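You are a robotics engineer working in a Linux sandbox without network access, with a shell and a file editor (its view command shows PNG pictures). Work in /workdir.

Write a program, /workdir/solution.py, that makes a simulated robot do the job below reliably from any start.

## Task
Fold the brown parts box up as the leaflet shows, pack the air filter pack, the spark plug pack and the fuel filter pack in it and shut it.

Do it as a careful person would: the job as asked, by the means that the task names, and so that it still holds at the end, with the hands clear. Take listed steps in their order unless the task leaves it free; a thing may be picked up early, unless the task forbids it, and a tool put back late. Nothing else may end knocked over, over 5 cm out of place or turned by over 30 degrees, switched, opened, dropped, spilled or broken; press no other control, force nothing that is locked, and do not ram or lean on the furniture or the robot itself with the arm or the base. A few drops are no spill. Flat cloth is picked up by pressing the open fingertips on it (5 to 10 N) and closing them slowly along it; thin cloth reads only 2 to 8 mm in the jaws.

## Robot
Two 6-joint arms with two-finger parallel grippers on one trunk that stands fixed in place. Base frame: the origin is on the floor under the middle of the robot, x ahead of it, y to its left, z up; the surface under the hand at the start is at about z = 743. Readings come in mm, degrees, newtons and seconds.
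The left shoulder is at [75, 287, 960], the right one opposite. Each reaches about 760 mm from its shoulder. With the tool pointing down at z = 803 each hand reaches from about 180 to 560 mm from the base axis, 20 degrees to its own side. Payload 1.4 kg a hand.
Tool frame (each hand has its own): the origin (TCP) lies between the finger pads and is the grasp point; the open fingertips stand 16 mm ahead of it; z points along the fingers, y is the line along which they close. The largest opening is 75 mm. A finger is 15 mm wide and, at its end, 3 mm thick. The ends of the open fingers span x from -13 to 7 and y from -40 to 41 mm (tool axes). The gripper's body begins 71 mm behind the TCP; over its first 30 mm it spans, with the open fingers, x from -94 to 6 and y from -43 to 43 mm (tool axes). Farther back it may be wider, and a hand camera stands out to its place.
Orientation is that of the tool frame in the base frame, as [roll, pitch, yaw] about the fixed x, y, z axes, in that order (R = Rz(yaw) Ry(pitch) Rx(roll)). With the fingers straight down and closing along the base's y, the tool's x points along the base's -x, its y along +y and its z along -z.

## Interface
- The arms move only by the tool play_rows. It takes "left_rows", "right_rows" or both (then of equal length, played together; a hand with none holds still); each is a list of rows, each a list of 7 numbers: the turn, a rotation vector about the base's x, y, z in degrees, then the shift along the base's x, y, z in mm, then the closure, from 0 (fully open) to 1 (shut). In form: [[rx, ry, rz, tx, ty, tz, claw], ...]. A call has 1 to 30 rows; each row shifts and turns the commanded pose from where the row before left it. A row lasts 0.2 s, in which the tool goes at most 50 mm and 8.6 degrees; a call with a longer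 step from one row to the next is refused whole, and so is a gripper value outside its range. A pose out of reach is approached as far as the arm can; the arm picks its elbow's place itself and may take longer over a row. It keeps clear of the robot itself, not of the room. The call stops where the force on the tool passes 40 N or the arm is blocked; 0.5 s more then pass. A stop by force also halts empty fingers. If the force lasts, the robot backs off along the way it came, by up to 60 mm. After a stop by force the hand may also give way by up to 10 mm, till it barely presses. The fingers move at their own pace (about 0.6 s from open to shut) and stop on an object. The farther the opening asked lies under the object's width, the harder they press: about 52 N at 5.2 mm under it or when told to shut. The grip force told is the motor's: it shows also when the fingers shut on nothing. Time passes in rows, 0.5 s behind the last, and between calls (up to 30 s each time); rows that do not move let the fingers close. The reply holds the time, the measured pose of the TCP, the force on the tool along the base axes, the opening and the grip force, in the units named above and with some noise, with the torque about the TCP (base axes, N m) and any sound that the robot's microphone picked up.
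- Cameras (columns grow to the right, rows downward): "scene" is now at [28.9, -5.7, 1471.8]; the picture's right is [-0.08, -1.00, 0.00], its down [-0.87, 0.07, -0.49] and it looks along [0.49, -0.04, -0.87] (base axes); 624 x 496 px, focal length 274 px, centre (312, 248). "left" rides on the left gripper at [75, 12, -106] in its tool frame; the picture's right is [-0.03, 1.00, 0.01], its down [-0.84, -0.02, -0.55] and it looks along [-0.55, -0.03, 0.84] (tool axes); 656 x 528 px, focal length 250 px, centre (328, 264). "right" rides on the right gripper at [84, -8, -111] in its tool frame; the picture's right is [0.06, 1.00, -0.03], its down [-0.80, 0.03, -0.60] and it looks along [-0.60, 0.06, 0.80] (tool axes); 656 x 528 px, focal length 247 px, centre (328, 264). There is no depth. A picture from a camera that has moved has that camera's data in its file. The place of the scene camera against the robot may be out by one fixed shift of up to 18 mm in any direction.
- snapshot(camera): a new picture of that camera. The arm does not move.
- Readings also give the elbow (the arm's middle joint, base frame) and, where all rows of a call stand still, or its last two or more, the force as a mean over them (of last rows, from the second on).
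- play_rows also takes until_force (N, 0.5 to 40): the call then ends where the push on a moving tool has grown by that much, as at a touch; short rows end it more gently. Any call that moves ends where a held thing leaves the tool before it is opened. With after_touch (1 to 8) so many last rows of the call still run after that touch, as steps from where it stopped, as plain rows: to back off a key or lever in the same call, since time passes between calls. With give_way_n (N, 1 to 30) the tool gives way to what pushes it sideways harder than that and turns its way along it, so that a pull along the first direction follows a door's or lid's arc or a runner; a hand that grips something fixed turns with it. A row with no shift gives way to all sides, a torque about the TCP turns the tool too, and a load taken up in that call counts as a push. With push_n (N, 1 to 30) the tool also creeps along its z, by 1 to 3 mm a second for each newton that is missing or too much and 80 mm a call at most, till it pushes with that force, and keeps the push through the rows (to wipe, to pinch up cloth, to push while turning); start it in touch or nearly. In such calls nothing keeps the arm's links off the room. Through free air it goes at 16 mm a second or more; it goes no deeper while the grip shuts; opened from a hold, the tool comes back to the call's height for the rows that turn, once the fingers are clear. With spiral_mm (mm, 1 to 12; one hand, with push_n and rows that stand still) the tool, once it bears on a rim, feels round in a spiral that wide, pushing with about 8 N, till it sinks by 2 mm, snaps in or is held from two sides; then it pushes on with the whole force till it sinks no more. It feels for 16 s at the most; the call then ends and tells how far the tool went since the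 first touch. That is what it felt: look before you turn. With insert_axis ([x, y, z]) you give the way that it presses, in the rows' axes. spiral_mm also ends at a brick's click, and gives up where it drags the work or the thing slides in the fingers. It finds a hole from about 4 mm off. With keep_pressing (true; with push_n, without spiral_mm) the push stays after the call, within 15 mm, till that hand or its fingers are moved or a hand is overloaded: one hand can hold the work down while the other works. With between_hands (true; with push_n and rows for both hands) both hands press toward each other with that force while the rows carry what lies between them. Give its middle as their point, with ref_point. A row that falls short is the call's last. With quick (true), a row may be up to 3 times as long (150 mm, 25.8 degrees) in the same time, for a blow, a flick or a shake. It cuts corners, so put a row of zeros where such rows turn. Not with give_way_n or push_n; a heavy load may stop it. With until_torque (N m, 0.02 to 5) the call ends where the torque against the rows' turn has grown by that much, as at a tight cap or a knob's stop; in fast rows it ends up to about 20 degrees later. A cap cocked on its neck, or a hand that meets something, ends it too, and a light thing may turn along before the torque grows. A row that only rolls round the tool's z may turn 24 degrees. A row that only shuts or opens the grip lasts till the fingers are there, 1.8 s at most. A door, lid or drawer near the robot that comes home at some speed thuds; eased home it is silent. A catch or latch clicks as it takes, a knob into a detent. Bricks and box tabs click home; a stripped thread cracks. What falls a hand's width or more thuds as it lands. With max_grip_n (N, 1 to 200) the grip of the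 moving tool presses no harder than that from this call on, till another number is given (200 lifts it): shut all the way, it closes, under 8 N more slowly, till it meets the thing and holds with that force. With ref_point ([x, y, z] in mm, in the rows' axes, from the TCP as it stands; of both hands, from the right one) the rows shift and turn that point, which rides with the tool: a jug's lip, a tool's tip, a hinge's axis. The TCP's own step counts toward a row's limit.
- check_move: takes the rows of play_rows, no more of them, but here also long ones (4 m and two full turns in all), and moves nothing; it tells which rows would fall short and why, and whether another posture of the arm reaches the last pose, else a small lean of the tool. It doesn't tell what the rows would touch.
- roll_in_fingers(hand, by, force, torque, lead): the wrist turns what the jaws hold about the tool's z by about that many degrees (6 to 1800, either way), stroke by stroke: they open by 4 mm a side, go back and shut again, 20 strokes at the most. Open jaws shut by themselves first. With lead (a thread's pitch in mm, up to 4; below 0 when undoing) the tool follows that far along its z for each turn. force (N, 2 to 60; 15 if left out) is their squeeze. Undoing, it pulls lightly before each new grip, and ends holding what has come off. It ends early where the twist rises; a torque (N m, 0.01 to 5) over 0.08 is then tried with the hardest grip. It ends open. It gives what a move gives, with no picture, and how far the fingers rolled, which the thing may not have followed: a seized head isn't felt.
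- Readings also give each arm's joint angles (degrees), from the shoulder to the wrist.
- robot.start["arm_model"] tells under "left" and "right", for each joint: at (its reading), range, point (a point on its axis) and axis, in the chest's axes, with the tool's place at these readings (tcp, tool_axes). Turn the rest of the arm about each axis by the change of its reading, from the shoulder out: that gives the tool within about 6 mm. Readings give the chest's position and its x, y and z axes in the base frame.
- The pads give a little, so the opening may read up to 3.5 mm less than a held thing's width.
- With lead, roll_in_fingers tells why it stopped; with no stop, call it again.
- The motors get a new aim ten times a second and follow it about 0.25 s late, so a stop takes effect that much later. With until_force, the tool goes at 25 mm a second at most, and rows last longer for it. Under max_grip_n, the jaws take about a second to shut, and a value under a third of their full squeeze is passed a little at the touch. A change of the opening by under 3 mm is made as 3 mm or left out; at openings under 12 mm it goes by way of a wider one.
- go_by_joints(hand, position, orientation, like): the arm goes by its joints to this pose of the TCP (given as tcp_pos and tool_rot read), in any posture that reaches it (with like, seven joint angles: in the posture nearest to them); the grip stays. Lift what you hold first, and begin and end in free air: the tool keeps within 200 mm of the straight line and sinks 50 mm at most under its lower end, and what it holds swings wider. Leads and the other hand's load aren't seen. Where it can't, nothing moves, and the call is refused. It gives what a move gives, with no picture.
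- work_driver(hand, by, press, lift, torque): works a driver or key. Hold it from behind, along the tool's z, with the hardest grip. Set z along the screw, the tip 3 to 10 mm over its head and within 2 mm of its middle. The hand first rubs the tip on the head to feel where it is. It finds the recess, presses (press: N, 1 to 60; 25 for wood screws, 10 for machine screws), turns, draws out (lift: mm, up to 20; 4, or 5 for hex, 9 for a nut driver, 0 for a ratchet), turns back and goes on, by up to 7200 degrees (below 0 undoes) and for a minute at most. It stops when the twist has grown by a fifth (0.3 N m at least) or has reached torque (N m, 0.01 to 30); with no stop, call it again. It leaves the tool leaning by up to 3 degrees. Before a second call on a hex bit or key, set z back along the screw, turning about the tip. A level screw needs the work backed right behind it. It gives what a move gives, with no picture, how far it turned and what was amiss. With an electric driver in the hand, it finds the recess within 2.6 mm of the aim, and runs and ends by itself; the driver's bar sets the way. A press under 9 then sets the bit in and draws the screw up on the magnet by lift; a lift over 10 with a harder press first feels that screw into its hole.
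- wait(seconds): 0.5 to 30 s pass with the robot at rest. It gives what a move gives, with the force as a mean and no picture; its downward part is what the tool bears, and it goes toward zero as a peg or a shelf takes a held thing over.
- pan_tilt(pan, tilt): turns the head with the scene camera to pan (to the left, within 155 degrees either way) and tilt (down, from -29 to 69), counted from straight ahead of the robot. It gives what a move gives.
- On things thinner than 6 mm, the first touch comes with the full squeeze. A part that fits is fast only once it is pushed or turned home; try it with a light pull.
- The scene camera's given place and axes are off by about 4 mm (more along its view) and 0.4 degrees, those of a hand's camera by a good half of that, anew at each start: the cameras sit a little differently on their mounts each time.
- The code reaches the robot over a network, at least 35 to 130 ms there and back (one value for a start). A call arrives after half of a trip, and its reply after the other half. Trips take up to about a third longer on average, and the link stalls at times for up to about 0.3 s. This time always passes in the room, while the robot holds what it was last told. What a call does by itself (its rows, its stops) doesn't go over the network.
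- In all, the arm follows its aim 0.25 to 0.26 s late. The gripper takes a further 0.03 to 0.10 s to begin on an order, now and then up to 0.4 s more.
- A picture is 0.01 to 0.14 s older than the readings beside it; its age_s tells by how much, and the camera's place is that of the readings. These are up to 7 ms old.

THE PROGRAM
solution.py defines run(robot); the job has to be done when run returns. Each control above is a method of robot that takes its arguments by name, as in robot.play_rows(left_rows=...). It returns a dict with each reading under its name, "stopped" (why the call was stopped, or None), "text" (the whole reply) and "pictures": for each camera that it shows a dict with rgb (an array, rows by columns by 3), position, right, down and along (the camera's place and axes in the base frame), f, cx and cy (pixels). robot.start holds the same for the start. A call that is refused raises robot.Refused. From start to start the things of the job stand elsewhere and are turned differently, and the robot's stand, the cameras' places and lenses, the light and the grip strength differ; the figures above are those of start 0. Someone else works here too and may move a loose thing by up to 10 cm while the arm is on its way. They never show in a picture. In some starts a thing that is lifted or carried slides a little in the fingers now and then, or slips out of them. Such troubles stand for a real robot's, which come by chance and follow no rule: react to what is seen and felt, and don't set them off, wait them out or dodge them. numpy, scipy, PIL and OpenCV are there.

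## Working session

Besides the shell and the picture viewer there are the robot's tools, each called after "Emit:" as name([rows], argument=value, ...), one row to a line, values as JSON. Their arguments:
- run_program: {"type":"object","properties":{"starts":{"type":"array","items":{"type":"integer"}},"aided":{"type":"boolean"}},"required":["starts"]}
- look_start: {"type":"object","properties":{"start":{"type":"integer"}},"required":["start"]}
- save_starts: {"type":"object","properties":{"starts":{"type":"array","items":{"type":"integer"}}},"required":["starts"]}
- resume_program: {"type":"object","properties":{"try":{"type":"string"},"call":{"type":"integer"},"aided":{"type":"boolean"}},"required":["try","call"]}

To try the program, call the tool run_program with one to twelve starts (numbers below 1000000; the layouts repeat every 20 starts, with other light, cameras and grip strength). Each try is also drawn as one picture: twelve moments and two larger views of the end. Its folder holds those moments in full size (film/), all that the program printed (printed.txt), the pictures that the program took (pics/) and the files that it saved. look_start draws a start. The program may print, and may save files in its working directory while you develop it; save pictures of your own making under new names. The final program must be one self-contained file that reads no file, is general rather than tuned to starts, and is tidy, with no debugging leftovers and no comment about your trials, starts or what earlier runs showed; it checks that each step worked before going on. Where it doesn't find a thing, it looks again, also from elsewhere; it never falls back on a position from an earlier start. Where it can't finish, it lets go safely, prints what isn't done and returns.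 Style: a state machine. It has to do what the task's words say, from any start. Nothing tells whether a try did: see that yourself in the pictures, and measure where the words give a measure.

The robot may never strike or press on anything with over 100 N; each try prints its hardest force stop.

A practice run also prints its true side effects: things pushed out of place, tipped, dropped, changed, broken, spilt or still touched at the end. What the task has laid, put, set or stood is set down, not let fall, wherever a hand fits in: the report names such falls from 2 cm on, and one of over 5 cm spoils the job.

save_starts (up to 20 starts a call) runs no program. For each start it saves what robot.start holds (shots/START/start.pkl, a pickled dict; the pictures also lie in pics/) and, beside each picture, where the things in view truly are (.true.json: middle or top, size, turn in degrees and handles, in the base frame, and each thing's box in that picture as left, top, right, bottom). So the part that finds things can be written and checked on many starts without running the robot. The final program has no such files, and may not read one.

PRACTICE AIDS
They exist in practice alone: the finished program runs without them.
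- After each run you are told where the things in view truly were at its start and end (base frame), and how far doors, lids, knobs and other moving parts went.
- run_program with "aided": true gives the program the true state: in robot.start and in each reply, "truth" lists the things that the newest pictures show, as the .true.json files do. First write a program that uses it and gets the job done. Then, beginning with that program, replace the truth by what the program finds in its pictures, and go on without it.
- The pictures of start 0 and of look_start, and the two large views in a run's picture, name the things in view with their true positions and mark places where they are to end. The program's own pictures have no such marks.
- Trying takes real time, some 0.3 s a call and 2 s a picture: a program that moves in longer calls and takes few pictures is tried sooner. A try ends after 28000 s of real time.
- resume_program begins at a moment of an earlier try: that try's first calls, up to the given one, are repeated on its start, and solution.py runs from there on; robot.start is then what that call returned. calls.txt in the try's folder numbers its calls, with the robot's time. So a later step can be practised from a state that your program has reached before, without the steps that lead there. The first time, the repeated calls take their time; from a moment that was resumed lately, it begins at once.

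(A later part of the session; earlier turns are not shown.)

```bash
cd /workdir && cat src/arm.py src/model.py
```

```text
# ---- Arms ----

HANDS = ("left", "right")
TIP = np.array([4.0, 0.0, 16.0])     # end of the shut fingers, tool frame
OPENING = 75.0
UP = np.array([0.0, 0.0, 1.0])
LEVEL = np.array([1.0, 1.0, 0.0])
HAND_CORNERS = np.array([[0, 86, -80], [0, -86, -80], [110, 0, -106], [100, 30, -135], [100, -30, -135], [-110, 0, -80]], float)
TRUNK = (152.0, 410.0, 922.0)        # the robot's body reaches this far ahead, sideways and up
PLAY = 0.14
SAG = 1.5
STIFFNESS = np.array([80.0, 75.0, 80.0, 13.0, 10.0, 10.0])


class Trouble(Exception):
    """A step cannot be carried out."""


def first(results):
    return next((r for r in results if r is not None), None)


def between(A, B, t):
    return pose(A[:3, 3] + (B[:3, 3] - A[:3, 3]) * t, rot(rotvec(B[:3, :3] @ A[:3, :3].T) * t) @ A[:3, :3])


def gap(A, B):
    return np.linalg.norm(B[:3, 3] - A[:3, 3]), np.linalg.norm(rotvec(B[:3, :3] @ A[:3, :3].T))


def tool_at(point, R, local=TIP):
    """Tool pose with orientation R that puts a point of the tool at the given place."""
    return pose(np.asarray(point, float) - R @ local, R)


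def near_trunk(T):
    return (np.abs(apply(T, HAND_CORNERS)) < TRUNK).all(1).any()


class Way:
    """A way point: true tool pose, closure, and the force that the fingertips are to exert there."""

    def __init__(self, T=None, claw=None, push=None, at=TIP, step=None, rows=1, exact=True):
        self.T, self.claw, self.push, self.at, self.step, self.rows = T, claw, push, at, step, rows
        self.exact = exact               # if not, what lies out of reach on the way there is left out
        self.also = None                 # a second point and its force


class Arm:
    """One arm: its readings, its commanded pose and the calibration that links them to the truth."""

    def __init__(self, name, start):
        self.name = name
        self.side = 1 if name == "left" else -1
        chest = pose(start["chest position"], np.array(start["chest axes"]).T)
        self.chain = Chain(start["arm_model"][name], chest)
        self.base_offset = np.zeros(6)   # true joint angles less their readings, over all postures
        self.offset = np.zeros(6)        # and in the present one
        self.mount = np.zeros(6)         # the camera's shift and turn on its bracket
        self.claw = 0.0
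        self.swing = 0.0                 # way the first joint last turned, for its play
        self.q_read = None
        self.read(start)
        self.sync(np.zeros(6))
        self.doubt = 0.0

    def read(self, reply):
        n = self.name
        q = np.array(reply[n + "_joint angles"], float)[JOINTS]
        if self.q_read is not None:
            self.swing = float(np.clip(self.swing + (q[0] - self.q_read[0]) / PLAY, -1, 1))
        self.q_read = q
        R = Rot.from_euler("xyz", reply[n + "_tool_rot"], degrees=True).as_matrix()
        self.as_read = pose(reply[n + "_tcp_pos"], R)
        self.force = np.array(reply.get(n + "_mean force", reply[n + "_contact_force"]), float)
        self.width = float(reply[n + "_grip_width"])

    def sync(self, push):
        """Reckons the commanded pose from the readings, after a call that fell short."""
        self.q, self.push, self.doubt = self.q_read.copy(), push, 1.0
        self.aim = self.chain.fk(self.q + self.wind_up(self.q, push))

    def trim(self):
        """In free air, draws a commanded pose that is in doubt toward the measured one."""
        share = 1.0 if gap(self.aim, self.as_read)[0] > 10 else self.doubt
        self.aim, self.doubt = between(self.aim, pose(UP * SAG) @ self.as_read, share), share / (1 + share)

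    def wind_up(self, q, push):
        """How far to command the soft joints past q so that the fingertips push with this force."""
        if not np.any(push):
            return np.zeros(6)
        T, points, axes = self.chain.frames(q)
        torque = (np.cross(axes, T[:3, 3] - points) @ push[:3] + axes @ push[3:]) / 1000
        return np.degrees(torque / STIFFNESS)

    def state(self):
        _, points, axes = self.chain.frames(self.q_read)
        return points, axes, self.as_read.copy(), self.swing

    def true_pose(self, state=None, offset=None):
        points, axes, T, swing = state or self.state()
        dq = (self.offset if offset is None else offset) - np.array([PLAY * swing, 0, 0, 0, 0, 0])
        for j in range(5, -1, -1):
            T = turn_about(points[j], axes[j], dq[j]) @ T
        return T

    def goal(self):
        """Where the tool truly is if it has reached its command."""
        return self.chain.fk(self.q + self.offset)

    def solve(self, T, q=None):
        """Commanded joint angles for a true pose, or None if out of reach."""
        q, miss = self.chain.ik(T, (self.q if q is None else q) + self.offset)
        q = q - self.offset
        return q if miss < 0.5 and self.chain.margin(q) > 0.5 and q[2] > 8 and not near_trunk(T) else None

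    def leans(self, T, local, most):
        """The pose, and then the same leaned more and more about a point of the tool, the way that eases the reach."""
        point = apply(T, local)
        toward = (self.chain.point[0] - point) * LEVEL
        axis = unit(np.cross(UP, toward)) if np.linalg.norm(toward) > 370 else np.array([0.0, 1.0, 0.0])
        return (turn_about(point, axis, angle) @ T for angle in np.arange(0, most + 1, 2.0))

    def solve_anew(self, T):
        """The same, from the usual elbow-up posture."""
        shoulder = self.chain.point[0]
        wrist = apply(T, [-44, 0, -190]) - shoulder
        heading = np.degrees(np.arctan2(wrist[1], wrist[0]))
        turn = heading * np.sign(self.chain.axis[0][2])
        for roll in (0, 80, -80):
            q = self.solve(T, np.array([turn, 45, 85, 50, 90, roll], float))
            if q is not None:
                return q
        return None


class Rig:
    """The robot, moved in calibrated coordinates."""

    def __init__(self, robot):
        self.robot = robot
        self.arm = {h: Arm(h, robot.start) for h in HANDS}
        self.clicks = 0
        self.stopped = None
        self.carrying = False            # a card that gives way between the jaws is not a lost load

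    def take(self, reply):
        for arm in self.arm.values():
            arm.read(reply)
        self.stopped = reply["stopped"]
        self.clicks += sum(line.count("click") for line in reply["text"].splitlines() if line.startswith("heard"))
        return reply

    def play(self, tracks, **options):
        """Plays lists of (joint angles, closure, push), one entry a row. False if the robot stopped short."""
        done, count = 0, max(map(len, tracks.values()))
        while done < count:
            rows, entry = {h: [] for h in tracks}, []
            while done < count:
                states = {h: track[min(done, len(track) - 1)] for h, track in tracks.items()}
                ends = {h: self.arm[h].chain.fk(q + self.arm[h].wind_up(q, push)) for h, (q, _, push) in states.items()}
                shift, turn = np.max([gap(self.arm[h].aim, T) for h, T in ends.items()], 0)
                pieces = int(max(shift / 48, turn / 8.3)) + 1
                if len(entry) + pieces > 30:
                    break
                for h, T in ends.items():
                    arm = self.arm[h]
                    arm.q, arm.claw, arm.push = states[h]
                    step = np.r_[rotvec(T[:3, :3] @ arm.aim[:3, :3].T), T[:3, 3] - arm.aim[:3, 3]] / pieces
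                    rows[h] += [[*step.tolist(), float(np.clip(arm.claw, 0, 1))]] * pieces
                    arm.aim = T
                done += 1
                entry += [done] * pieces
            reply = self.take(self.robot.play_rows(**{h + "_rows": r for h, r in rows.items()}, **options))
            if self.stopped or "out of reach" in reply["text"]:
                for h in tracks:
                    self.arm[h].sync(self.arm[h].push * (not self.stopped))
                slipped = re.search(r"row (\d+).*held thing left", reply["text"])
                if self.carrying or not slipped:
                    return False
                done = entry[min(int(slipped.group(1)), len(entry)) - 1]
                done -= done == count and len(entry) > 1
        return True

    def track(self, hand, points, step=30.0, turn=6.0):
        """Rows through way points, in straight pieces."""
        arm = self.arm[hand]
        T, q, c, F = arm.goal(), arm.q, arm.claw, arm.push
        out = []
        for w in points:
            goal = T if w.T is None else w.T
            c1 = c if w.claw is None else w.claw
            F1 = np.zeros(6) if w.push is None else np.r_[w.push, np.cross(goal[:3, :3] @ w.at, w.push)]
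            if w.also:
                F1 = F1 + np.r_[w.also[1], np.cross(goal[:3, :3] @ w.also[0], w.also[1])]
            shift, angle = gap(T, goal)
            n = max(int(max(shift / (w.step or step), angle / turn, np.linalg.norm((F1 - F)[:3]) / 5) - 1e-6) + 1, w.rows)
            for k in range(1, n + 1):
                reached = first(arm.solve(P, q) for P in arm.leans(between(T, goal, k / n), w.at, 8 if w.exact else 20))
                if reached is None and w.exact and shift + angle > 0.1:
                    raise Trouble(f"the {hand} hand cannot reach {np.round(goal[:3, 3])}")
                q = q if reached is None else reached
                out.append((q, c + (c1 - c) * k / n, F + (F1 - F) * k / n))
            T, c, F = goal, c1, F1
        return out

    def move(self, hand, points, step=30.0, turn=6.0, **options):
        return self.play({hand: self.track(hand, points, step, turn)}, **options)

    def joint_track(self, hand, q_goal, claw=None):
        """Rows that turn the joints evenly, bowed out as far as it takes to pass the robot's body."""
        arm = self.arm[hand]
        middle = (arm.q + q_goal) / 2

        def curve(n):
            return [arm.q + (q_goal - arm.q) * t + 4 * t * (1 - t) * bow for t in np.linspace(0, 1, n + 1)]

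        for out in range(0, 81, 20):
            bow = arm.chain.ik(pose([out, 0, out / 2]) @ arm.chain.fk(middle), middle)[0] - middle
            if not any(near_trunk(arm.chain.fk(q + arm.offset)) for q in curve(14)[1:-1]):
                break
        n = 1
        while True:
            Ts = [arm.chain.fk(q) for q in curve(n)]
            worst = max(max(d / 40, a / 7.5) for d, a in map(gap, Ts, Ts[1:]))
            if worst <= 1:
                return [(q, arm.claw if claw is None else claw, np.zeros(6)) for q in curve(n)[1:]]
            n = max(n + 1, int(n * worst))

    def grip(self, hand, claw, **options):
        return self.play({hand: [(self.arm[hand].q, claw, self.arm[hand].push)] * 2}, **options)

    def rest(self, seconds=0.5):
        self.take(self.robot.wait(seconds=seconds))

    def look(self, camera):
        picture = self.robot.snapshot(camera=camera)["pictures"][camera]
        return View(picture, self.arm.get(camera))


# ---- The box as a chain of flat panels (mm; x across, y toward the lid, z up, origin mid-floor) ----

THICK = 2.8


def _mirror(points, sx, sy):
    return [(x * sx, y * sy) for x, y in points]


def _both_sides(half):
    return half + _mirror(half, -1, 1)[::-1]


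def _panels():
    """name: (parent, point on the crease, outward direction, outline in the flat blank)."""
    table = {"floor": (None, (0, 0), (0, 0), _both_sides([(96.5, -81.5), (96.5, 81.5)]))}
    table["front"] = ("floor", (0, -81.5), (0, -1), _both_sides([(97.8, -81.5), (97.8, -134.5)]))
    table["rim"] = ("front", (0, -134.5), (0, -1), _both_sides([(93, -134.5), (93, -141.5)]))
    table["inner"] = ("rim", (0, -141.5), (0, -1), _both_sides([(93, -141.5), (91, -193.5)]))
    table["back"] = ("floor", (0, 81.5), (0, 1), _both_sides([(97.8, 81.5), (97.8, 135)]))
    table["lid"] = ("back", (0, 135), (0, 1), _both_sides([(92, 135), (92, 288.5)]))
    table["flap"] = ("lid", (0, 288.5), (0, 1), _both_sides([(88, 288.5), (77, 333.5)]))
    ear = [(99.5, 78.5), (99.5, 138), (137, 138), (147.5, 119), (147.5, 78.5)]
    wing = [(91.5, 282), (137.5, 264), (137.5, 190), (128, 170), (115, 152), (105, 143), (91.5, 139)]
    for s, tag in ((1, "+"), (-1, "-")):
        side = [(96.5, -78.5), (149.5, -78.5), (149.5, 78.5), (96.5, 78.5)]
        table["side" + tag] = ("floor", (96.5 * s, 0), (s, 0), _mirror(side, s, 1))
        table["fear" + tag] = ("side" + tag, (0, -78.5), (0, -1), _mirror(ear, s, -1))
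        table["bear" + tag] = ("side" + tag, (0, 78.5), (0, 1), _mirror(ear, s, 1))
        table["wing" + tag] = ("lid", (91.5 * s, 0), (s, 0), _mirror(wing, s, 1))
    return table


PANELS = _panels()
NAMES = list(PANELS)


def panel_poses(angles):
    """Each panel's map from flat-blank to box coordinates, for these fold angles."""
    out = {}
    for name, (parent, point, away, _) in PANELS.items():
        if parent is None:
            out[name] = np.eye(4)
        else:
            axis = np.array([away[1], -away[0], 0.0])
            out[name] = out[parent] @ turn_about(np.array([*point, 0.0]), axis, angles.get(name, 0.0))
    return out


def stacked_poses(angles):
    return np.array(list(panel_poses(angles).values()))
```

```bash
cd /workdir && cat src/work.py
```

```text
# ---- The workplace ----

BENCH_Z = 742.0
SAFE = 120.0         # fingertip height over the card at which the hands travel
PARKED = (250, 420, 970)
DRAG_FLEX = 3.0      # how far a dragged fingertip trails its readings
WORK_POSES = [(396, -85, 0)] + [(x, y, yaw) for x in range(380, 409, 4) for y in range(-125, -44, 10) for yaw in range(-6, 7, 2)]
FAR_STANDS = ((-45, (15, 10), (0, (10, 100), 170)), (-10, (25, 0), (40, (-110, 200), 120)))
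NEAR_STANDS = ((-45, (15, 10), (0, (10, 100), 150)), (-90, (0, 10), (100, (-80, 80), 70)),
               (0, (10, 0), (-30, (-110, 140), 80)), (-90, (0, 25), (-100, (-30, 30), 60)))


def hand_frame(yaw=0.0, lean=(0.0, 0.0)):
    """Tool orientation: turned by yaw about the vertical, then its fingers swung toward +x and +y by lean."""
    return rot([lean[1], -lean[0], 0]) @ rz(yaw) @ DOWN


def open_finger(R, toward, opening=OPENING):
    """Tip of the open finger that lies toward this direction."""
    return np.array([3.0, np.sign(R[:, 1] @ toward) * opening / 2, 16.0])


def set_of(angle):
    """The angle to which a crease springs back from a fold."""
    return max(0.0, 0.54 * (angle - 9))


def panel_length(name):
    """How far a panel reaches from its crease."""
    _, point, away, outline = PANELS[name]
    return float(((np.array(outline) - point) @ away).max())


class Crease:
    """Polar coordinates about a panel's crease, in the box frame."""

    def __init__(self, name, angles, along=0.0):
        parent, point, away, _ = PANELS[name]
        T = panel_poses(angles)[parent]
        self.origin = apply(T, [*(np.array(point) + along * np.abs(away[::-1])), 0])
        self.out, self.up = T[:3, :3] @ [*away, 0], T[:3, 2]

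    def radial(self, angle):
        return self.out * np.cos(np.radians(angle)) + self.up * np.sin(np.radians(angle))

    def tangent(self, angle):
        return self.radial(angle + 90)

    def point(self, angle, radius, off=THICK / 2):
        """A point on the panel's outer face."""
        return self.origin + radius * self.radial(angle) - off * self.tangent(angle)

    def polar(self, p, off=THICK / 2):
        a, b = (p - self.origin) @ self.out, (p - self.origin) @ self.up
        radius = np.hypot(a, b)
        return (np.degrees(np.arctan2(b, a) + off / radius) + 90) % 360 - 90, radius


class Stance:
    """How a hand stands to a panel that it pushes with the finger lying toward the given direction."""

    def __init__(self, R, toward, radius, width=OPENING, press=0.0, lift=0.0):
        self.R, self.radius, self.width, self.press, self.lift = R, radius, width, press, lift
        self.finger = open_finger(R, toward, width)


class Workplace:
    """The two hands at the box. The box frame has x away from the robot and y toward the lid."""

    def __init__(self, robot):
        self.rig = Rig(robot)
        self.arm = self.rig.arm
        self.scene_fix = np.zeros(6)
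        self.bench = None
        self.box = pose([0, 0, BENCH_Z])
        self.angles = dict.fromkeys(NAMES[1:], 0.0)
        self.flip = np.eye(3)            # mirrors the tool where the box frame is a mirrored one
        self.fore, self.aft = "right", "left"

    def set_box(self, place):
        mirrored = np.cos(np.radians(place[3])) < 0
        self.box = flat_pose(place) @ np.diag([-1.0 if mirrored else 1.0, 1, 1, 1])
        self.flip = np.diag([1.0, -1.0 if mirrored else 1.0, 1.0])
        self.fore, self.aft = ("left", "right") if mirrored else ("right", "left")

    @staticmethod
    def place_of(box):
        return np.r_[box[:3, 3], np.degrees(np.arctan2(-box[0, 1], box[1, 1]))]

    def before_robot(self, x, y, yaw):
        """A box frame before the robot, with y and yaw counted toward the lid's side."""
        return np.diag([1.0, self.flip[1, 1], 1, 1]) @ flat_pose([x, y, self.box[2, 3], yaw])

    def other(self, hand):
        return self.aft if hand == self.fore else self.fore

    def end(self, hand):
        """The way along the box's y that this hand's shoulder lies."""
        return -1 if hand == self.fore else 1

    def across(self, hand, lean_x=0.0, lean_in=0.0):
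        """Orientation with the jaws across the box and the camera toward the hand's shoulder."""
        return hand_frame(-90 * self.end(hand), (lean_x, -lean_in * self.end(hand)))

    def way(self, p, R, local=TIP, push=None, claw=None, frame=None, **more):
        """A way point given in the box frame."""
        B = self.box if frame is None else frame
        A, local = B[:3, :3], self.flip @ local
        return Way(tool_at(apply(B, p), A @ R @ self.flip, local), claw, None if push is None else A @ push, local, **more)

    def tip(self, hand, local=TIP):
        return apply(inv(self.box) @ self.arm[hand].true_pose(), self.flip @ local)

    # Moving about

    def leaning(self, hand, T):
        """The pose, leaned as far as it takes to reach it."""
        arm = self.arm[hand]
        return next((P for P in arm.leans(T, TIP, 40) if arm.solve_anew(P) is not None), T)

    def rise(self, hand, height=SAFE):
        T = self.arm[hand].goal()
        lack = self.box[2, 3] + height - apply(T, TIP)[2]
        if lack > 1:
            self.rig.move(hand, [Way(T), Way(self.leaning(hand, pose(UP * lack) @ T), exact=False)])

    def fly(self, hand, T, claw=None):
        q = self.arm[hand].solve_anew(T)
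        if q is None:
            raise Trouble(f"the {hand} hand cannot reach {np.round(T[:3, 3])}")
        if not self.rig.play({hand: self.rig.joint_track(hand, q, claw)}) and self.rig.stopped:
            raise Trouble(f"the {hand} hand was stopped on its way: {self.rig.stopped}")
        self.arm[hand].trim()

    def hover(self, hand, p, R, local=TIP, claw=None, height=40.0, safe=SAFE):
        """Takes the hand up, over and down to stand above a point."""
        self.rise(hand, safe)
        self.fly(hand, self.leaning(hand, self.way([p[0], p[1], max(safe, p[2] + height)], R, local).T), claw)
        self.rig.move(hand, [self.way(p + UP * height, R, local, exact=False), Way(rows=1)])

    def park(self, *hands, claw=None, safe=SAFE, spot=PARKED):
        tracks = {}
        for hand in hands:
            arm = self.arm[hand]
            q = arm.solve_anew(pose(np.multiply(spot, (1, arm.side, 1)), DOWN))
            if np.abs(q - arm.q).max() > 4 or claw not in (None, arm.claw):
                self.rise(hand, safe)
                tracks[hand] = self.rig.joint_track(hand, q, claw)
        if tracks and self.rig.play(tracks):
            for hand in tracks:
                self.arm[hand].trim()

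    def hold(self, hand, xy, R, force=25.0):
        """Presses the shut fingers on a flat panel."""
        p = np.array([*xy, THICK / 2])
        self.hover(hand, p, R, claw=1.0, height=45.0)
        for share in (1.0, 0.8, 0.6):
            if self.rig.move(hand, [self.way(p + UP * 6, R), self.way(p - UP * 2, R, rows=2), self.way(p, R, push=-UP * force * share)]):
                break
        note("hold", hand, self.tip(hand) - p, self.arm[hand].force)
        if not -28 < self.tip(hand)[2] < 10:
            raise Trouble("the holding finger does not rest on the card")

    def let_go(self, hand):
        """Eases a press off and lifts the hand a little."""
        T = self.arm[hand].goal()
        self.rig.move(hand, [Way(T), Way(pose(UP * 30) @ T, step=6, exact=False)])

    def withdraw(self, hand):
        """Lets go of whatever the hand presses or pinches and takes it clear."""
        arm = self.arm[hand]
        if self.tip(hand)[2] < SAFE + 60:
            pinching = arm.width > OPENING * (1 - arm.claw) + 1.5
            claw = max(0.0, 1 - (arm.width + 20) / OPENING) if pinching else None
            self.rig.move(hand, [Way(arm.true_pose(), exact=False), Way(claw=claw), Way(rows=3)], max_grip_n=200)
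            self.let_go(hand)
        self.park(hand)

    def steer(self, hand, steps, lag=np.zeros(3)):
        """Takes a fingertip through (point, orientation, fingertip, closure) steps, making up for how far it yields."""
        for p, R, local, claw in steps:
            self.rig.move(hand, [self.way(p + lag, R, local, claw=claw, step=10, rows=2)])
            lag = np.clip(lag + 0.8 * (p - self.tip(hand, local)), -15, 15)
        return lag

    # Looking

    def look(self, camera):
        view = self.rig.look(camera)
        view.fix, view.bench = self.scene_fix, self.bench
        for hand in set(HANDS) - {camera}:
            view.hide(self.arm[hand])
        return view

    def look_around(self):
        """Pictures of the head camera, one way after the other, and then again with the hands elsewhere."""
        for spot in (PARKED, (300, 170, 1010)):
            self.park(*HANDS, spot=spot)
            for pan, tilt in ((0, 62), (35, 62), (-35, 62), (0, 48), (70, 62), (-70, 62)):
                self.rig.take(self.rig.robot.pan_tilt(pan=pan, tilt=tilt))
                yield self.look("scene")

    def locate(self, view, slid=3.0, loose=None):
        """Fits the box's place, the hand's errors and some fold angles to a picture; gives the share that fits."""
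        loose = loose or {}
        base = view.arm.base_offset if view.arm else np.zeros(6)

        def model(x):
            angles = {**self.angles, **{n: self.angles[n] + d for n, d in zip(loose, x[9:])}}
            return self.box @ pose([x[0], x[1], 0], rz(x[2])), base + x[3:9], angles

        def poses(x):
            box, offset, angles = model(x)
            return inv(view.camera(offset)) @ box @ stacked_poses(angles)

        sigma = np.r_[slid, slid, slid / 2.5, 2 * WANDER_SIGMA, list(loose.values())]
        x = np.zeros(len(sigma))
        for reach in ((24, 16, 10, 5, 3) if view.arm else (9, 6, 4, 3, 3))[0 if slid > 6 else 2:]:
            matches, sought = match_edges(view, poses(x), reach)
            x, e = gauss_newton(lambda x: misses(view, poses(x), matches), x, 0, sigma, max(0.6, reach / 5))
        share = (np.abs(e) < 1.2).sum() / max(sought, 40)
        note("locate", view.name, round(share, 2), sought, x[:3], dict(zip(loose, x[9:].round().tolist())))
        if share > 0.45:
            self.box, offset, self.angles = model(x)
            if view.arm:
                view.arm.offset = offset
        return share

    def sight_box(self, hand, slid=3.0, loose=None):
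        """Makes sure of the box's place just before a hand works on it."""
        view = self.look(hand)
        share = self.locate(view, slid, loose)
        if share < 0.55 and max(share, self.locate(view, 8.0, loose)) < 0.35:
            raise Trouble("the box is not where it was")

    def judge(self, view, ranges):
        """The fold angles, out of a range for each of some panels, that fit a picture best."""
        choices = [dict(zip(ranges, angles)) for angles in itertools.product(*ranges.values())]
        shapes = [{**self.angles, **choice} for choice in choices]
        to_camera, panels = inv(view.camera()) @ self.box, [NAMES.index(name) for name in ranges]
        edges = np.array([edge_evidence(view, to_camera @ stacked_poses(shape), panels) for shape in shapes])
        best = choices[np.argmax(0.15 * edges - 100 * region_costs(view, self.box, shapes))]
        note("judge", view.name, best)
        return best

    def confirm(self, hand, name):
        """Looks, if need be a second time from elsewhere, whether a panel has stayed where it was folded to."""
        for again in (False, True):
            if again:
                self.rise(hand, SAFE + 60)
            view = self.look(hand)
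            self.locate(view)
            seen = self.judge(view, {name: range(-45 * ("ear" in name), 121, 5)})[name]
            if seen > self.angles[name] - 25:
                return
        self.angles[name] = seen
        raise Trouble(f"the panel {name} stands at only {seen} degrees")

    def find_box(self):
        """Finds the box with the head camera; gives the picture."""
        for view in self.look_around():
            found, share = find_blank(view, self.box[2, 3], self.angles)
            note("blank", found, share)
            if share > 0.25:
                known = self.box
                self.set_box(found)
                if self.bench is None and Survey(self.arm, found, self.scene_fix).add(view) or self.bench and self.locate(view, 7.0) > 0.45:
                    return view
                self.set_box(self.place_of(known))
        raise Trouble("the box is not to be seen")

    def calibrate(self, view, frame, stands):
        """Finds the hands' and cameras' errors from pictures of the flat blank, beginning with the head camera's."""
        survey = Survey(self.arm, self.place_of(self.box), self.scene_fix)
        survey.add(view)
        for hand in (self.aft, self.fore):
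            e, seen = self.end(hand), 0
            for yaw, lean, (x, y, z) in stands:
                self.fly(hand, self.leaning(hand, self.way((x, y[e > 0], z), hand_frame(yaw * e, (lean[0], -lean[1] * e)), frame=frame).T), 0.0)
                self.rig.rest()
                seen += survey.add(self.look(hand))
            self.park(hand)
            note("calibrate", hand, seen, self.arm[hand].offset, self.arm[hand].mount, survey.place)
            if seen < len(stands) / 2:
                raise Trouble(f"the {hand} camera does not see the box where it was")
        self.scene_fix = survey.scene
        self.set_box(survey.place)

    # Sliding the card

    def choose_work_pose(self):
        """The pose in both hands' reach at which the bench bears the box, nothing is in the way and no edge to be pried lies on the bench's edge."""
        pried = np.array([[-149.5, -20, 0], [-137.5, 235, 0], [-25, -193.5, 0], [0, 333.5, 0]])
        borne = np.array([[-80, -20, 0], [-70, 235, 0], [-15, -125, 0], [0, 265, 0]])
        swept = np.vstack([OUTLINE[::6] + 15 * OUTWARD[::6], [[130, 400, 0], [130, -270, 0], [60, 400, 0]]])

        def cost(place):
            B = self.before_robot(*place)
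            return (np.linalg.norm((np.array(place) - WORK_POSES[0]) * [1, 0.3, 2]) + 1.5 * np.maximum(0, 20 - abs(self.bench.depth(apply(B, pried)) - 5)).sum()
                    + 6 * max(0, 16 - self.bench.depth(apply(B, borne)).min()) + 3 * max(0, 12 - self.bench.room(apply(B, swept)).min()))

        return self.before_robot(*min(WORK_POSES, key=cost))

    def on_the_way(self, goal, t):
        """The box frame part way to a goal, turning about the blank's middle."""
        middle = pose([0, 70, 0])
        return self.box @ middle @ between(np.eye(4), inv(self.box @ middle) @ goal @ middle, t) @ inv(middle)

    def drag_spot(self, hand, frames):
        """A spot on the card and an orientation with which this hand can follow it through the frames."""
        level = self.before_robot(0, 0, 0)
        rows = (255, 220, 190) if hand == self.aft else (-165, -110, -45)
        places = [(x, y) for x in (0, -60, 60, -115) for y in rows if abs(x) < 90 or y > -130]
        for lean in (5, 20, -12, 32):
            for x, y in [(0, max(rows[1], -10))] if any(self.angles.values()) else places:
                R, spots = self.across(hand, lean, 15), np.array([apply(B, [x, y, THICK / 2]) for B in frames])
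                ways = [self.way(apply(inv(level), p) + d, R, frame=level) for p in spots for d in ((20, -20 * self.end(hand), 0), (-25, 0, 45))]
                if self.bench.depth(spots).min() > 20 and all(self.arm[hand].solve_anew(w.T) is not None for w in ways):
                    return (x, y), self.box[:3, :3].T @ level[:3, :3] @ R
        return None

    def slide(self, goal, hands=HANDS):
        """Drags the card toward a new pose under pressing fingertips; the one with the shorter way presses less, or it would brake."""
        for part in (1.0, 0.5, 0.25):
            grips = {hand: self.drag_spot(hand, [self.on_the_way(goal, t * part) for t in (0, 0.5, 1)]) for hand in hands}
            if all(grips.values()):
                break
        else:
            raise Trouble("the flat box lies out of reach")
        spots = {hand: np.array([*grips[hand][0], THICK / 2]) for hand in hands}

        def spot(hand, t):
            return apply(inv(self.box) @ self.on_the_way(goal, t * part), spots[hand])

        length = {hand: np.linalg.norm(spot(hand, 1) - spots[hand]) for hand in hands}
        heading = {hand: (spot(hand, 1) - spots[hand]) / max(length[hand], 8.0) for hand in hands}
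        force = {hand: 4 + 9 * length[hand] / max(length.values()) for hand in hands}
        drag = {hand: 0.4 * force[hand] * heading[hand] for hand in hands}
        note("slide", part, [g[0] for g in grips.values()])
        for hand in hands:
            self.hold(hand, *grips[hand], force[hand])
            spots[hand] = self.tip(hand) * LEVEL + UP * THICK / 2
        legs = int(max(length.values()) / 40) + 1
        for shares in np.split(np.linspace(0, 1, 4 * legs + 1)[1:], legs) + [(1, 1)] * 3:
            self.rig.play({hand: self.rig.track(hand, [self.way(spot(hand, t), grips[hand][1], push=drag[hand] - UP * force[hand], exact=False)
                                                       for t in shares]) for hand in hands})
            for hand in hands:
                drag[hand] += 0.12 * (spot(hand, shares[-1]) + DRAG_FLEX * heading[hand] - self.tip(hand)) * LEVEL
                drag[hand] /= max(1.0, np.linalg.norm(drag[hand]) / (0.9 * force[hand]))
        note("slid", *[(heading[h] * length[h])[:2] for h in hands], *[d[:2] for d in drag.values()], *[(spot(h, 1) - self.tip(h))[:2] for h in hands], *[self.arm[h].force for h in hands])
        for hand in hands:
            p, R = self.tip(hand) * LEVEL + UP * THICK / 2, grips[hand][1]
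            self.rig.move(hand, [self.way(p, R, push=-UP * force[hand], rows=2, exact=False), self.way(p, R), self.way(p + UP * 45, R, exact=False)])
```

```bash
cd /workdir && cat src/pack.py src/find.py; cat q.sh ed.py
```

```text
# ---- Packing ----

PACK_GRIP = 12.0
CARRY = 85.0         # height of a carried pack's underside
SLOTS = {"air filter pack": -2.0, "spark plug pack": -57.0, "fuel filter pack": 56.0}


def grasp(pack, turn, pitch, roll):
    """Tool pose in the pack's frame; a positive pitch leans the hand toward its camera."""
    return tool_at([0, 0, pack.size[2] - 10 + abs(roll) / 5], rz(turn) @ DOWN @ ry(-pitch) @ rx(roll), np.array([0, 0, 8.0]))


def raised(T, height):
    return pose(UP * height) @ T


class Packer(Folder):
    """The moves with the packs."""

    def __init__(self, robot):
        super().__init__(robot)
        self.packs = {}
        self.load = None                 # the hand that holds a pack, and the pose in which it took it
        self.decoys = []                 # places where something only had a pack's colour

    def seek(self, names):
        """Finds packs with the head camera; it looks on until each shows clearly."""
        best = {}
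        for view in self.look_around():
            for name in names:
                found = [pack for pack in find_packs(view, name, self.box[2, 3])
                         if sum(n == name and gap(T, pack.T)[0] < 30 for n, T in self.decoys) < 2]
                if found and (name not in best or found[0].misfit < best[name].misfit):
                    best[name] = found[0]
                    note("seek", name, found[0].T[:2, 3], found[0].size, round(found[0].misfit, 1), len(found))
            if len(best) == len(names) and all(pack.misfit < 3.2 for pack in best.values()):
                break
        self.packs.update(best)
        self.park(*HANDS)
        if len(best) < len(names):
            raise Trouble(f"the {min(set(names) - set(best))} is not to be seen")

    def plan_grasp(self, pack, goals, boxed, hands=HANDS):
        """The easiest hand, grasp and goal with which a pack can be taken to one of the goals."""
        body = np.array([[x, y, -80] for x in (-100, 110) for y in (-50, 50)])

        def cost(choice):
            hand, how = choice
            crowded = np.clip(10 - self.bench.room(apply(pack.T @ grasp(pack, *how), body)), 0, 40).sum()
            return abs(how[1]) + 3 * abs(how[2]) + 0.4 * crowded + (self.arm[hand].side * pack.T[1, 3] < 0) * 15

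        def fits(hand, T):
            return all(self.arm[hand].solve_anew(pose(d) @ T) is not None for d in ((-5, 0, 0), (5, 0, CARRY)))

        choices = [(hand, (turn, pitch, roll)) for hand in hands for turn in (0, 180)
                   for pitch in range(-10 if boxed else -40, 31, 10) for roll in (0, -8, 8, -16, 16)]
        for hand, how in sorted(choices, key=cost):
            if gap(pack.T, pose(self.arm[hand].chain.point[0]))[0] < 740 and fits(hand, pack.T @ grasp(pack, *how)):
                for goal in (T @ pose(R=rz(turn)) for T in goals for turn in (0, 180)):
                    if fits(hand, goal @ grasp(pack, *how[:2], 0)):
                        return hand, how, goal
        return None

    def sight(self, hand, name, near):
        """The pack as this hand's camera sees it, turned like the given pose; None if it doesn't."""
        for pack in find_packs(self.look(hand), name, self.box[2, 3]):
            if gap(pack.T, near)[0] < 140:
                pack.T = pack.T @ pose(R=rz(180 * (gap(pack.T, near)[1] > 90)))
                note("sight", name, pack.T[:2, 3], np.array(gap(pack.T, near)), pack.size, round(pack.misfit, 1))
                return pack
        return None

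    def reach(self, hand, T, height):
        """Comes down on a pose from above, making up for how far the hand trails; gives the height that is lacking."""
        arm, lag = self.arm[hand], np.zeros(3)
        for _ in range(2):
            self.rig.move(hand, [Way(pose(lag) @ raised(T, height), step=15, rows=2, exact=False)])
            lag = np.clip(lag + 0.8 * (raised(T, height) - arm.true_pose())[:3, 3], -6, 6)
        self.rig.move(hand, [Way(pose(lag) @ T, step=7, exact=False)])
        return arm.true_pose()[2, 3] - T[2, 3]

    def pick(self, name, goals, boxed):
        """Takes a pack up; gives the hand, and the pose in which it is to set the pack down."""
        pack, hands = self.packs[name], HANDS
        for _ in range(4):
            plan = self.plan_grasp(pack, goals, boxed, hands)
            if plan is None:
                raise Trouble(f"the {name} lies out of reach")
            hand, how, goal = plan
            hands, expected, over = (hand,), pack.T, raised(pack.T @ grasp(pack, *how), CARRY)
            self.fly(hand, over, 0.0)
            self.rig.rest()
            pack = self.sight(hand, name, expected)
            if pack is None:
                self.decoys.append((name, expected))
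                raise Trouble(f"the {name} is not where it was seen")
            if gap(pack.T, expected)[0] < 12 and gap(pack.T, expected)[1] < 10:
                break
        note("pick", hand, how)
        arm, T = self.arm[hand], pack.T @ grasp(pack, *how)
        self.rig.grip(hand, max(0.0, 1 - (pack.size[1] + 24) / OPENING))
        if self.reach(hand, T, 26) > 7:
            raise Trouble(f"a finger has landed on the {name}")
        self.rig.move(hand, [Way(claw=1.0), Way(rows=9)], max_grip_n=PACK_GRIP)
        note("width", arm.width, pack.size[1])
        if abs(arm.width - pack.size[1] + 1) > 6:
            self.release(hand)
            raise Trouble(f"the {name} is not between the fingers")
        self.load = hand, T
        return hand, goal @ grasp(pack, *how[:2], 0)

    def release(self, hand):
        arm = self.arm[hand]
        self.load, self.rig.carrying = None, False
        self.rig.move(hand, [Way(claw=max(0.0, 1 - (arm.width + 9) / OPENING)), Way(rows=4)])
        self.rig.move(hand, [Way(raised(arm.goal(), 25), step=7, exact=False), Way(raised(arm.goal(), CARRY), exact=False)], max_grip_n=200)

    def move_pack(self, name, goals, boxed=False):
        """Carries a pack to the first of the goals that can be reached; gives the pack as the hand then sees it."""
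        hand, T = self.pick(name, goals, boxed)
        arm, width = self.arm[hand], self.arm[hand].width

        def check_hold():
            if arm.width < width - 6:
                self.load = None
                raise Trouble(f"the {name} has slipped out of the fingers")

        self.rig.carrying = True
        self.rig.move(hand, [Way(raised(arm.goal(), CARRY), step=15, exact=False)])
        check_hold()
        q = arm.solve_anew(raised(T, CARRY))
        if abs(q[0] - arm.q[0]) > 100:
            self.fly(hand, self.leaning(hand, pose([310, 310 * arm.side, T[2, 3] + CARRY], arm.chain.fk((q + arm.q) / 2)[:3, :3])))
        self.fly(hand, raised(T, CARRY))
        check_hold()
        lack = self.reach(hand, T, 58 if boxed else 20)
        note("lack", round(lack, 1), arm.width)
        check_hold()
        if lack > 19:
            raise Trouble(f"the {name} has come down on something")
        self.release(hand)
        self.rig.rest()
        return self.sight(hand, name, T @ pose(R=DOWN))

    def put_back(self):
        """Returns a pack that is still in the fingers to where it was taken."""
        (hand, T), self.load = self.load, None
        if self.arm[hand].width > 12:
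            self.rise(hand, CARRY + 15)
            self.fly(hand, raised(T, CARRY))
            self.reach(hand, T, 20)
        self.release(hand)

    def free_spots(self, name, busy):
        """Poses on the bare bench where a pack is out of the way and easy to take, the handiest first."""
        pack = self.packs[name]
        taken = busy | self.bench.cover([p.corners() for n, p in self.packs.items() if n != name], 24)
        outline = np.array([[x, y, 0] for x in (-0.5, -0.25, 0, 0.25, 0.5) for y in (-0.5, 0, 0.5)]) * pack.size
        spots = []
        for x, y, side, yaw in itertools.product(range(200, 661, 15), range(120, 601, 15), (-1, 1), (0, -45, 45, 90)):
            T = flat_pose([x, y * side, self.box[2, 3], yaw])
            P = apply(T, outline)
            depth, room = self.bench.depth(P).min(), self.bench.room(P).min()
            if depth > 10 and room > 15 and np.hypot(x - 60, y - 300) < 600 and not taken[self.bench.cell(P)].any():
                tight = max(0, 25 - depth) + max(0, 40 - room) / 2
                spots.append((10 * tight + np.hypot(x - 390, y - 380) + 0.3 * gap(T, pack.T)[0] + abs(yaw) / 3, side, T))
        spots.sort(key=lambda spot: spot[0])
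        return [T for side in np.sign(pack.T[1, 3]) * np.array([1, -1]) for T in [T for _, s, T in spots if s == side][:8]]

    def work_zone(self, *frames):
        """The cells that the card passes on its way through the frames, and those that the hands need round the last."""
        hands = apply(frames[-1], [[x, y, 0] for x in (-190, 190) for y in (-255, 385)])
        return self.bench.cover([shape for B in frames for shape in blank_shapes(B)], 14) | self.bench.cover([hands])

    def is_boxed(self, name, pack):
        """Whether a pack lies low in the tray, clear of the wings, the flap and the other packs' places."""
        corners = apply(inv(self.box), pack.corners())
        return bool((np.abs(corners - [0, 3, 0]) < (86, 70, 40)).all()) and abs(corners[:, 0].mean() - SLOTS[name]) < 12

    def box_pack(self, name):
        """Lays a pack lengthwise in its third of the tray, by way of a better place if it lies awkwardly."""
        slot = pose(apply(self.box, [SLOTS[name], 0, 1]), self.box[:3, :3] @ rz(90) @ self.flip)
        if self.plan_grasp(self.packs[name], [slot], True) is None:
            self.move_pack(name, self.free_spots(name, self.work_zone(self.box)))
            self.seek([name])
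        pack = self.move_pack(name, [slot], True)
        if pack is None or not self.is_boxed(name, pack):
            raise Trouble(f"the {name} is not seen to lie in its place in the box")


# ---- Packs and bench ----

PACKS = {"air filter pack": (96.0, 57.0, 22.0), "spark plug pack": (86.0, 26.0, 24.0), "fuel filter pack": (66.0, 32.0, 24.5)}
CUBE = np.array([[x, y, z] for x in (-0.5, 0.5) for y in (-0.5, 0.5) for z in (0, 1)])
COMPASS = np.array([[np.cos(a), np.sin(a)] for a in np.radians(np.arange(0, 360, 7.5))])


class Pack:
    """A cuboid lying on a level surface."""

    def __init__(self, x, z, misfit=0.0):
        self.T, self.size, self.misfit = flat_pose([x[0], x[1], z, x[2]]), np.array(x[3:6]), misfit

    def corners(self, margin=0.0):
        return apply(self.T, CUBE * (self.size + [2 * margin, 2 * margin, 0]))


def coloured_patches(view, name):
    """The pixels of each patch with the pack's colour (orange, blue or green), by a loose and by a strict measure."""
    log = cv2.GaussianBlur(view.log, (0, 0), 0.7)
    a, b = log[..., 0] - log[..., 1], log[..., 1] - log[..., 2]
    excess = {"air": (a + 0.3 * b - 0.6) * (a > 0.38), "spark": (-a - b - 0.17) * (b < -0.05), "fuel": (-a - 0.13) * (b > 0.17)}[name.split()[0]]
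    bridge, least = (9, 250) if view.arm else (3, 25)
    for level, thin in ((0.0, 1), (0.13, 3 if view.arm else 1)):
        mask = cv2.morphologyEx((excess > level).astype(np.uint8), cv2.MORPH_OPEN, np.ones((thin, thin), np.uint8))
        count, labels = cv2.connectedComponents(cv2.dilate(mask, np.ones((bridge, bridge), np.uint8)))
        for k in 1 + np.nonzero(np.bincount(labels[mask > 0], minlength=count)[1:] > least)[0]:
            yield np.argwhere((labels == k) & (mask > 0))[:, ::-1].astype(float)


def find_packs(view, name, z):
    """All things in the picture that have the pack's colour and shape, the best first."""
    to_camera, found = inv(view.camera()), []
    for uv in coloured_patches(view, name):
        extent = (uv @ COMPASS.T).max(0) + 0.4
        (x, y), sides, yaw = cv2.minAreaRect(view.on_plane(uv, z + 14)[:, :2].astype(np.float32))
        if not 35 < max(sides) < 170 or np.hypot(x, y) > 900:
            continue

        def errors(p):
            return (view.pixels(apply(to_camera, Pack(p, z).corners())) @ COMPASS.T).max(0) + p[6] - extent

        length, width, height = PACKS[name]
        for size, odds in (((length, width, height), 0.0), ((length, height, width), 1.0), ((width, height, length), 1.5)):
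            for turn in (0, 90):
                prior = np.array([x, y, yaw + turn, *size, 0.0])
                p, e = gauss_newton(errors, prior, prior, np.r_[50, 50, 40, 0.02 * np.array(size), 0.6], 2.0, 8)
                pixel = apply(to_camera, [x, y, z])[2] / view.f
                found.append(Pack(p, z, np.abs(e).mean() * pixel + 12 * np.abs(p[3:6] / size - 1).max() + odds))
    return sorted((pack for pack in found if pack.misfit < (5.0 if view.arm else 9.0)), key=lambda pack: pack.misfit)


class Bench:
    """A map of the bare bench top round the blank; the blank and the packs count as bare."""

    CELL = 3.0
    ORIGIN = np.array([0.0, -750.0])

    def __init__(self, view, box, packs):
        self.z = box[2, 3]
        cells = np.stack(np.mgrid[:300, :500], -1) * self.CELL + self.ORIGIN
        top = sample(view.log, view.project(np.dstack([cells, np.full(cells.shape[:2], self.z)])), 0.0)
        top = cv2.GaussianBlur(top, (0, 0), 1.0)
        things = self.cover(blank_shapes(box) + [pack.corners(16) for pack in packs], 15) > 0
        ring = (self.cover(blank_shapes(box), 40) > 0) & ~things
        colour = np.median(top[ring & (top[..., 1] > np.median(top[ring][:, 1]))], 0)
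        off = cv2.GaussianBlur(top - colour, (0, 0), 1.5)
        like = (np.abs(off.mean(2)) < 0.6) & (np.ptp(off, axis=2) < 0.14)
        smooth = np.hypot(*np.gradient(top.mean(2))) < 0.06
        bare = cv2.morphologyEx((like & smooth | things).astype(np.uint8), cv2.MORPH_OPEN, np.ones((7, 7), np.uint8))
        labels = cv2.connectedComponents(bare)[1]
        _, spots, stats, _ = cv2.connectedComponentsWithStats((labels != labels[self.cell(box[:3, 3])]).astype(np.uint8))
        bare = (spots == 0) | (stats[spots, cv2.CC_STAT_AREA] < 60)
        hull = cv2.fillConvexPoly(np.zeros(bare.shape, np.uint8), cv2.convexHull(np.argwhere(bare & ~things)[:, ::-1].astype(np.int32)), 1)
        self.depths = self.signed(hull) + 3
        self.rooms = self.signed(bare & (hull > 0) | (np.maximum.accumulate(self.depths, 0) < 40)) + 3

    def depth(self, P):
        """How far inside the bench's edge these points lie."""
        return self.depths[self.cell(P)]

    def room(self, P):
        """How far they lie from whatever stands on the bench."""
        return self.rooms[self.cell(P)]

    def cell(self, P):
        index = np.clip(np.round((np.asarray(P)[..., :2] - self.ORIGIN) / self.CELL).astype(int), 0, [299, 499])
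        return index[..., 0], index[..., 1]

    def cover(self, shapes, margin=0.0):
        """The cells within a margin of some convex shapes."""
        mask = np.zeros((300, 500), np.uint8)
        for corners in shapes:
            cv2.fillConvexPoly(mask, cv2.convexHull(np.stack(self.cell(corners)[::-1], -1).astype(np.int32)), 1)
        return (self.signed(mask) > -margin).astype(np.uint8)

    def signed(self, mask):
        """How far each cell lies inside the mask (mm)."""
        inside, outside = (cv2.distanceTransform(m.astype(np.uint8), cv2.DIST_L2, 5) for m in (mask > 0, mask == 0))
        return (np.minimum(inside, 300) - np.minimum(outside, 300)) * self.CELL


def blank_shapes(box):
    return [apply(box, [(x, y, 0) for x, y in outline]) for _, _, _, outline in PANELS.values()]
#!/bin/bash
# q.sh RUN [grep pattern]: compact log
for d in $(ls -d runs/${1}*); do echo "## $d"; sed -z -E 's/ *# [0-9]+ stops so far[^\n]*\n//g' $d/printed.txt | sed 's/ *$//' | grep -v '^$' | grep -v -E '^  survey|\^|^    |^  File|Traceback' | grep -E "${2:-.}" | sed -E 's/\[ +/[/g; s/  +/ /g; s/\. / /g; s/\.\]/]/g; s/ filter pack| plug pack//g; s/the commanded pose is now the measured one//' | cut -c1-${W:-170}; done
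class F:
    def __init__(s,p): s.p='/workdir/'+p; s.s=open(s.p).read()
    def sub(s,a,b):
        assert a in s.s,a
        s.s=s.s.replace(a,b); open(s.p,'w').write(s.s); return s
    def cut(s,a,b,new):
        i=s.s.index(a); j=s.s.index(b,i) if b else len(s.s); s.s=s.s[:i]+new+s.s[j:]; open(s.p,'w').write(s.s); return s
```

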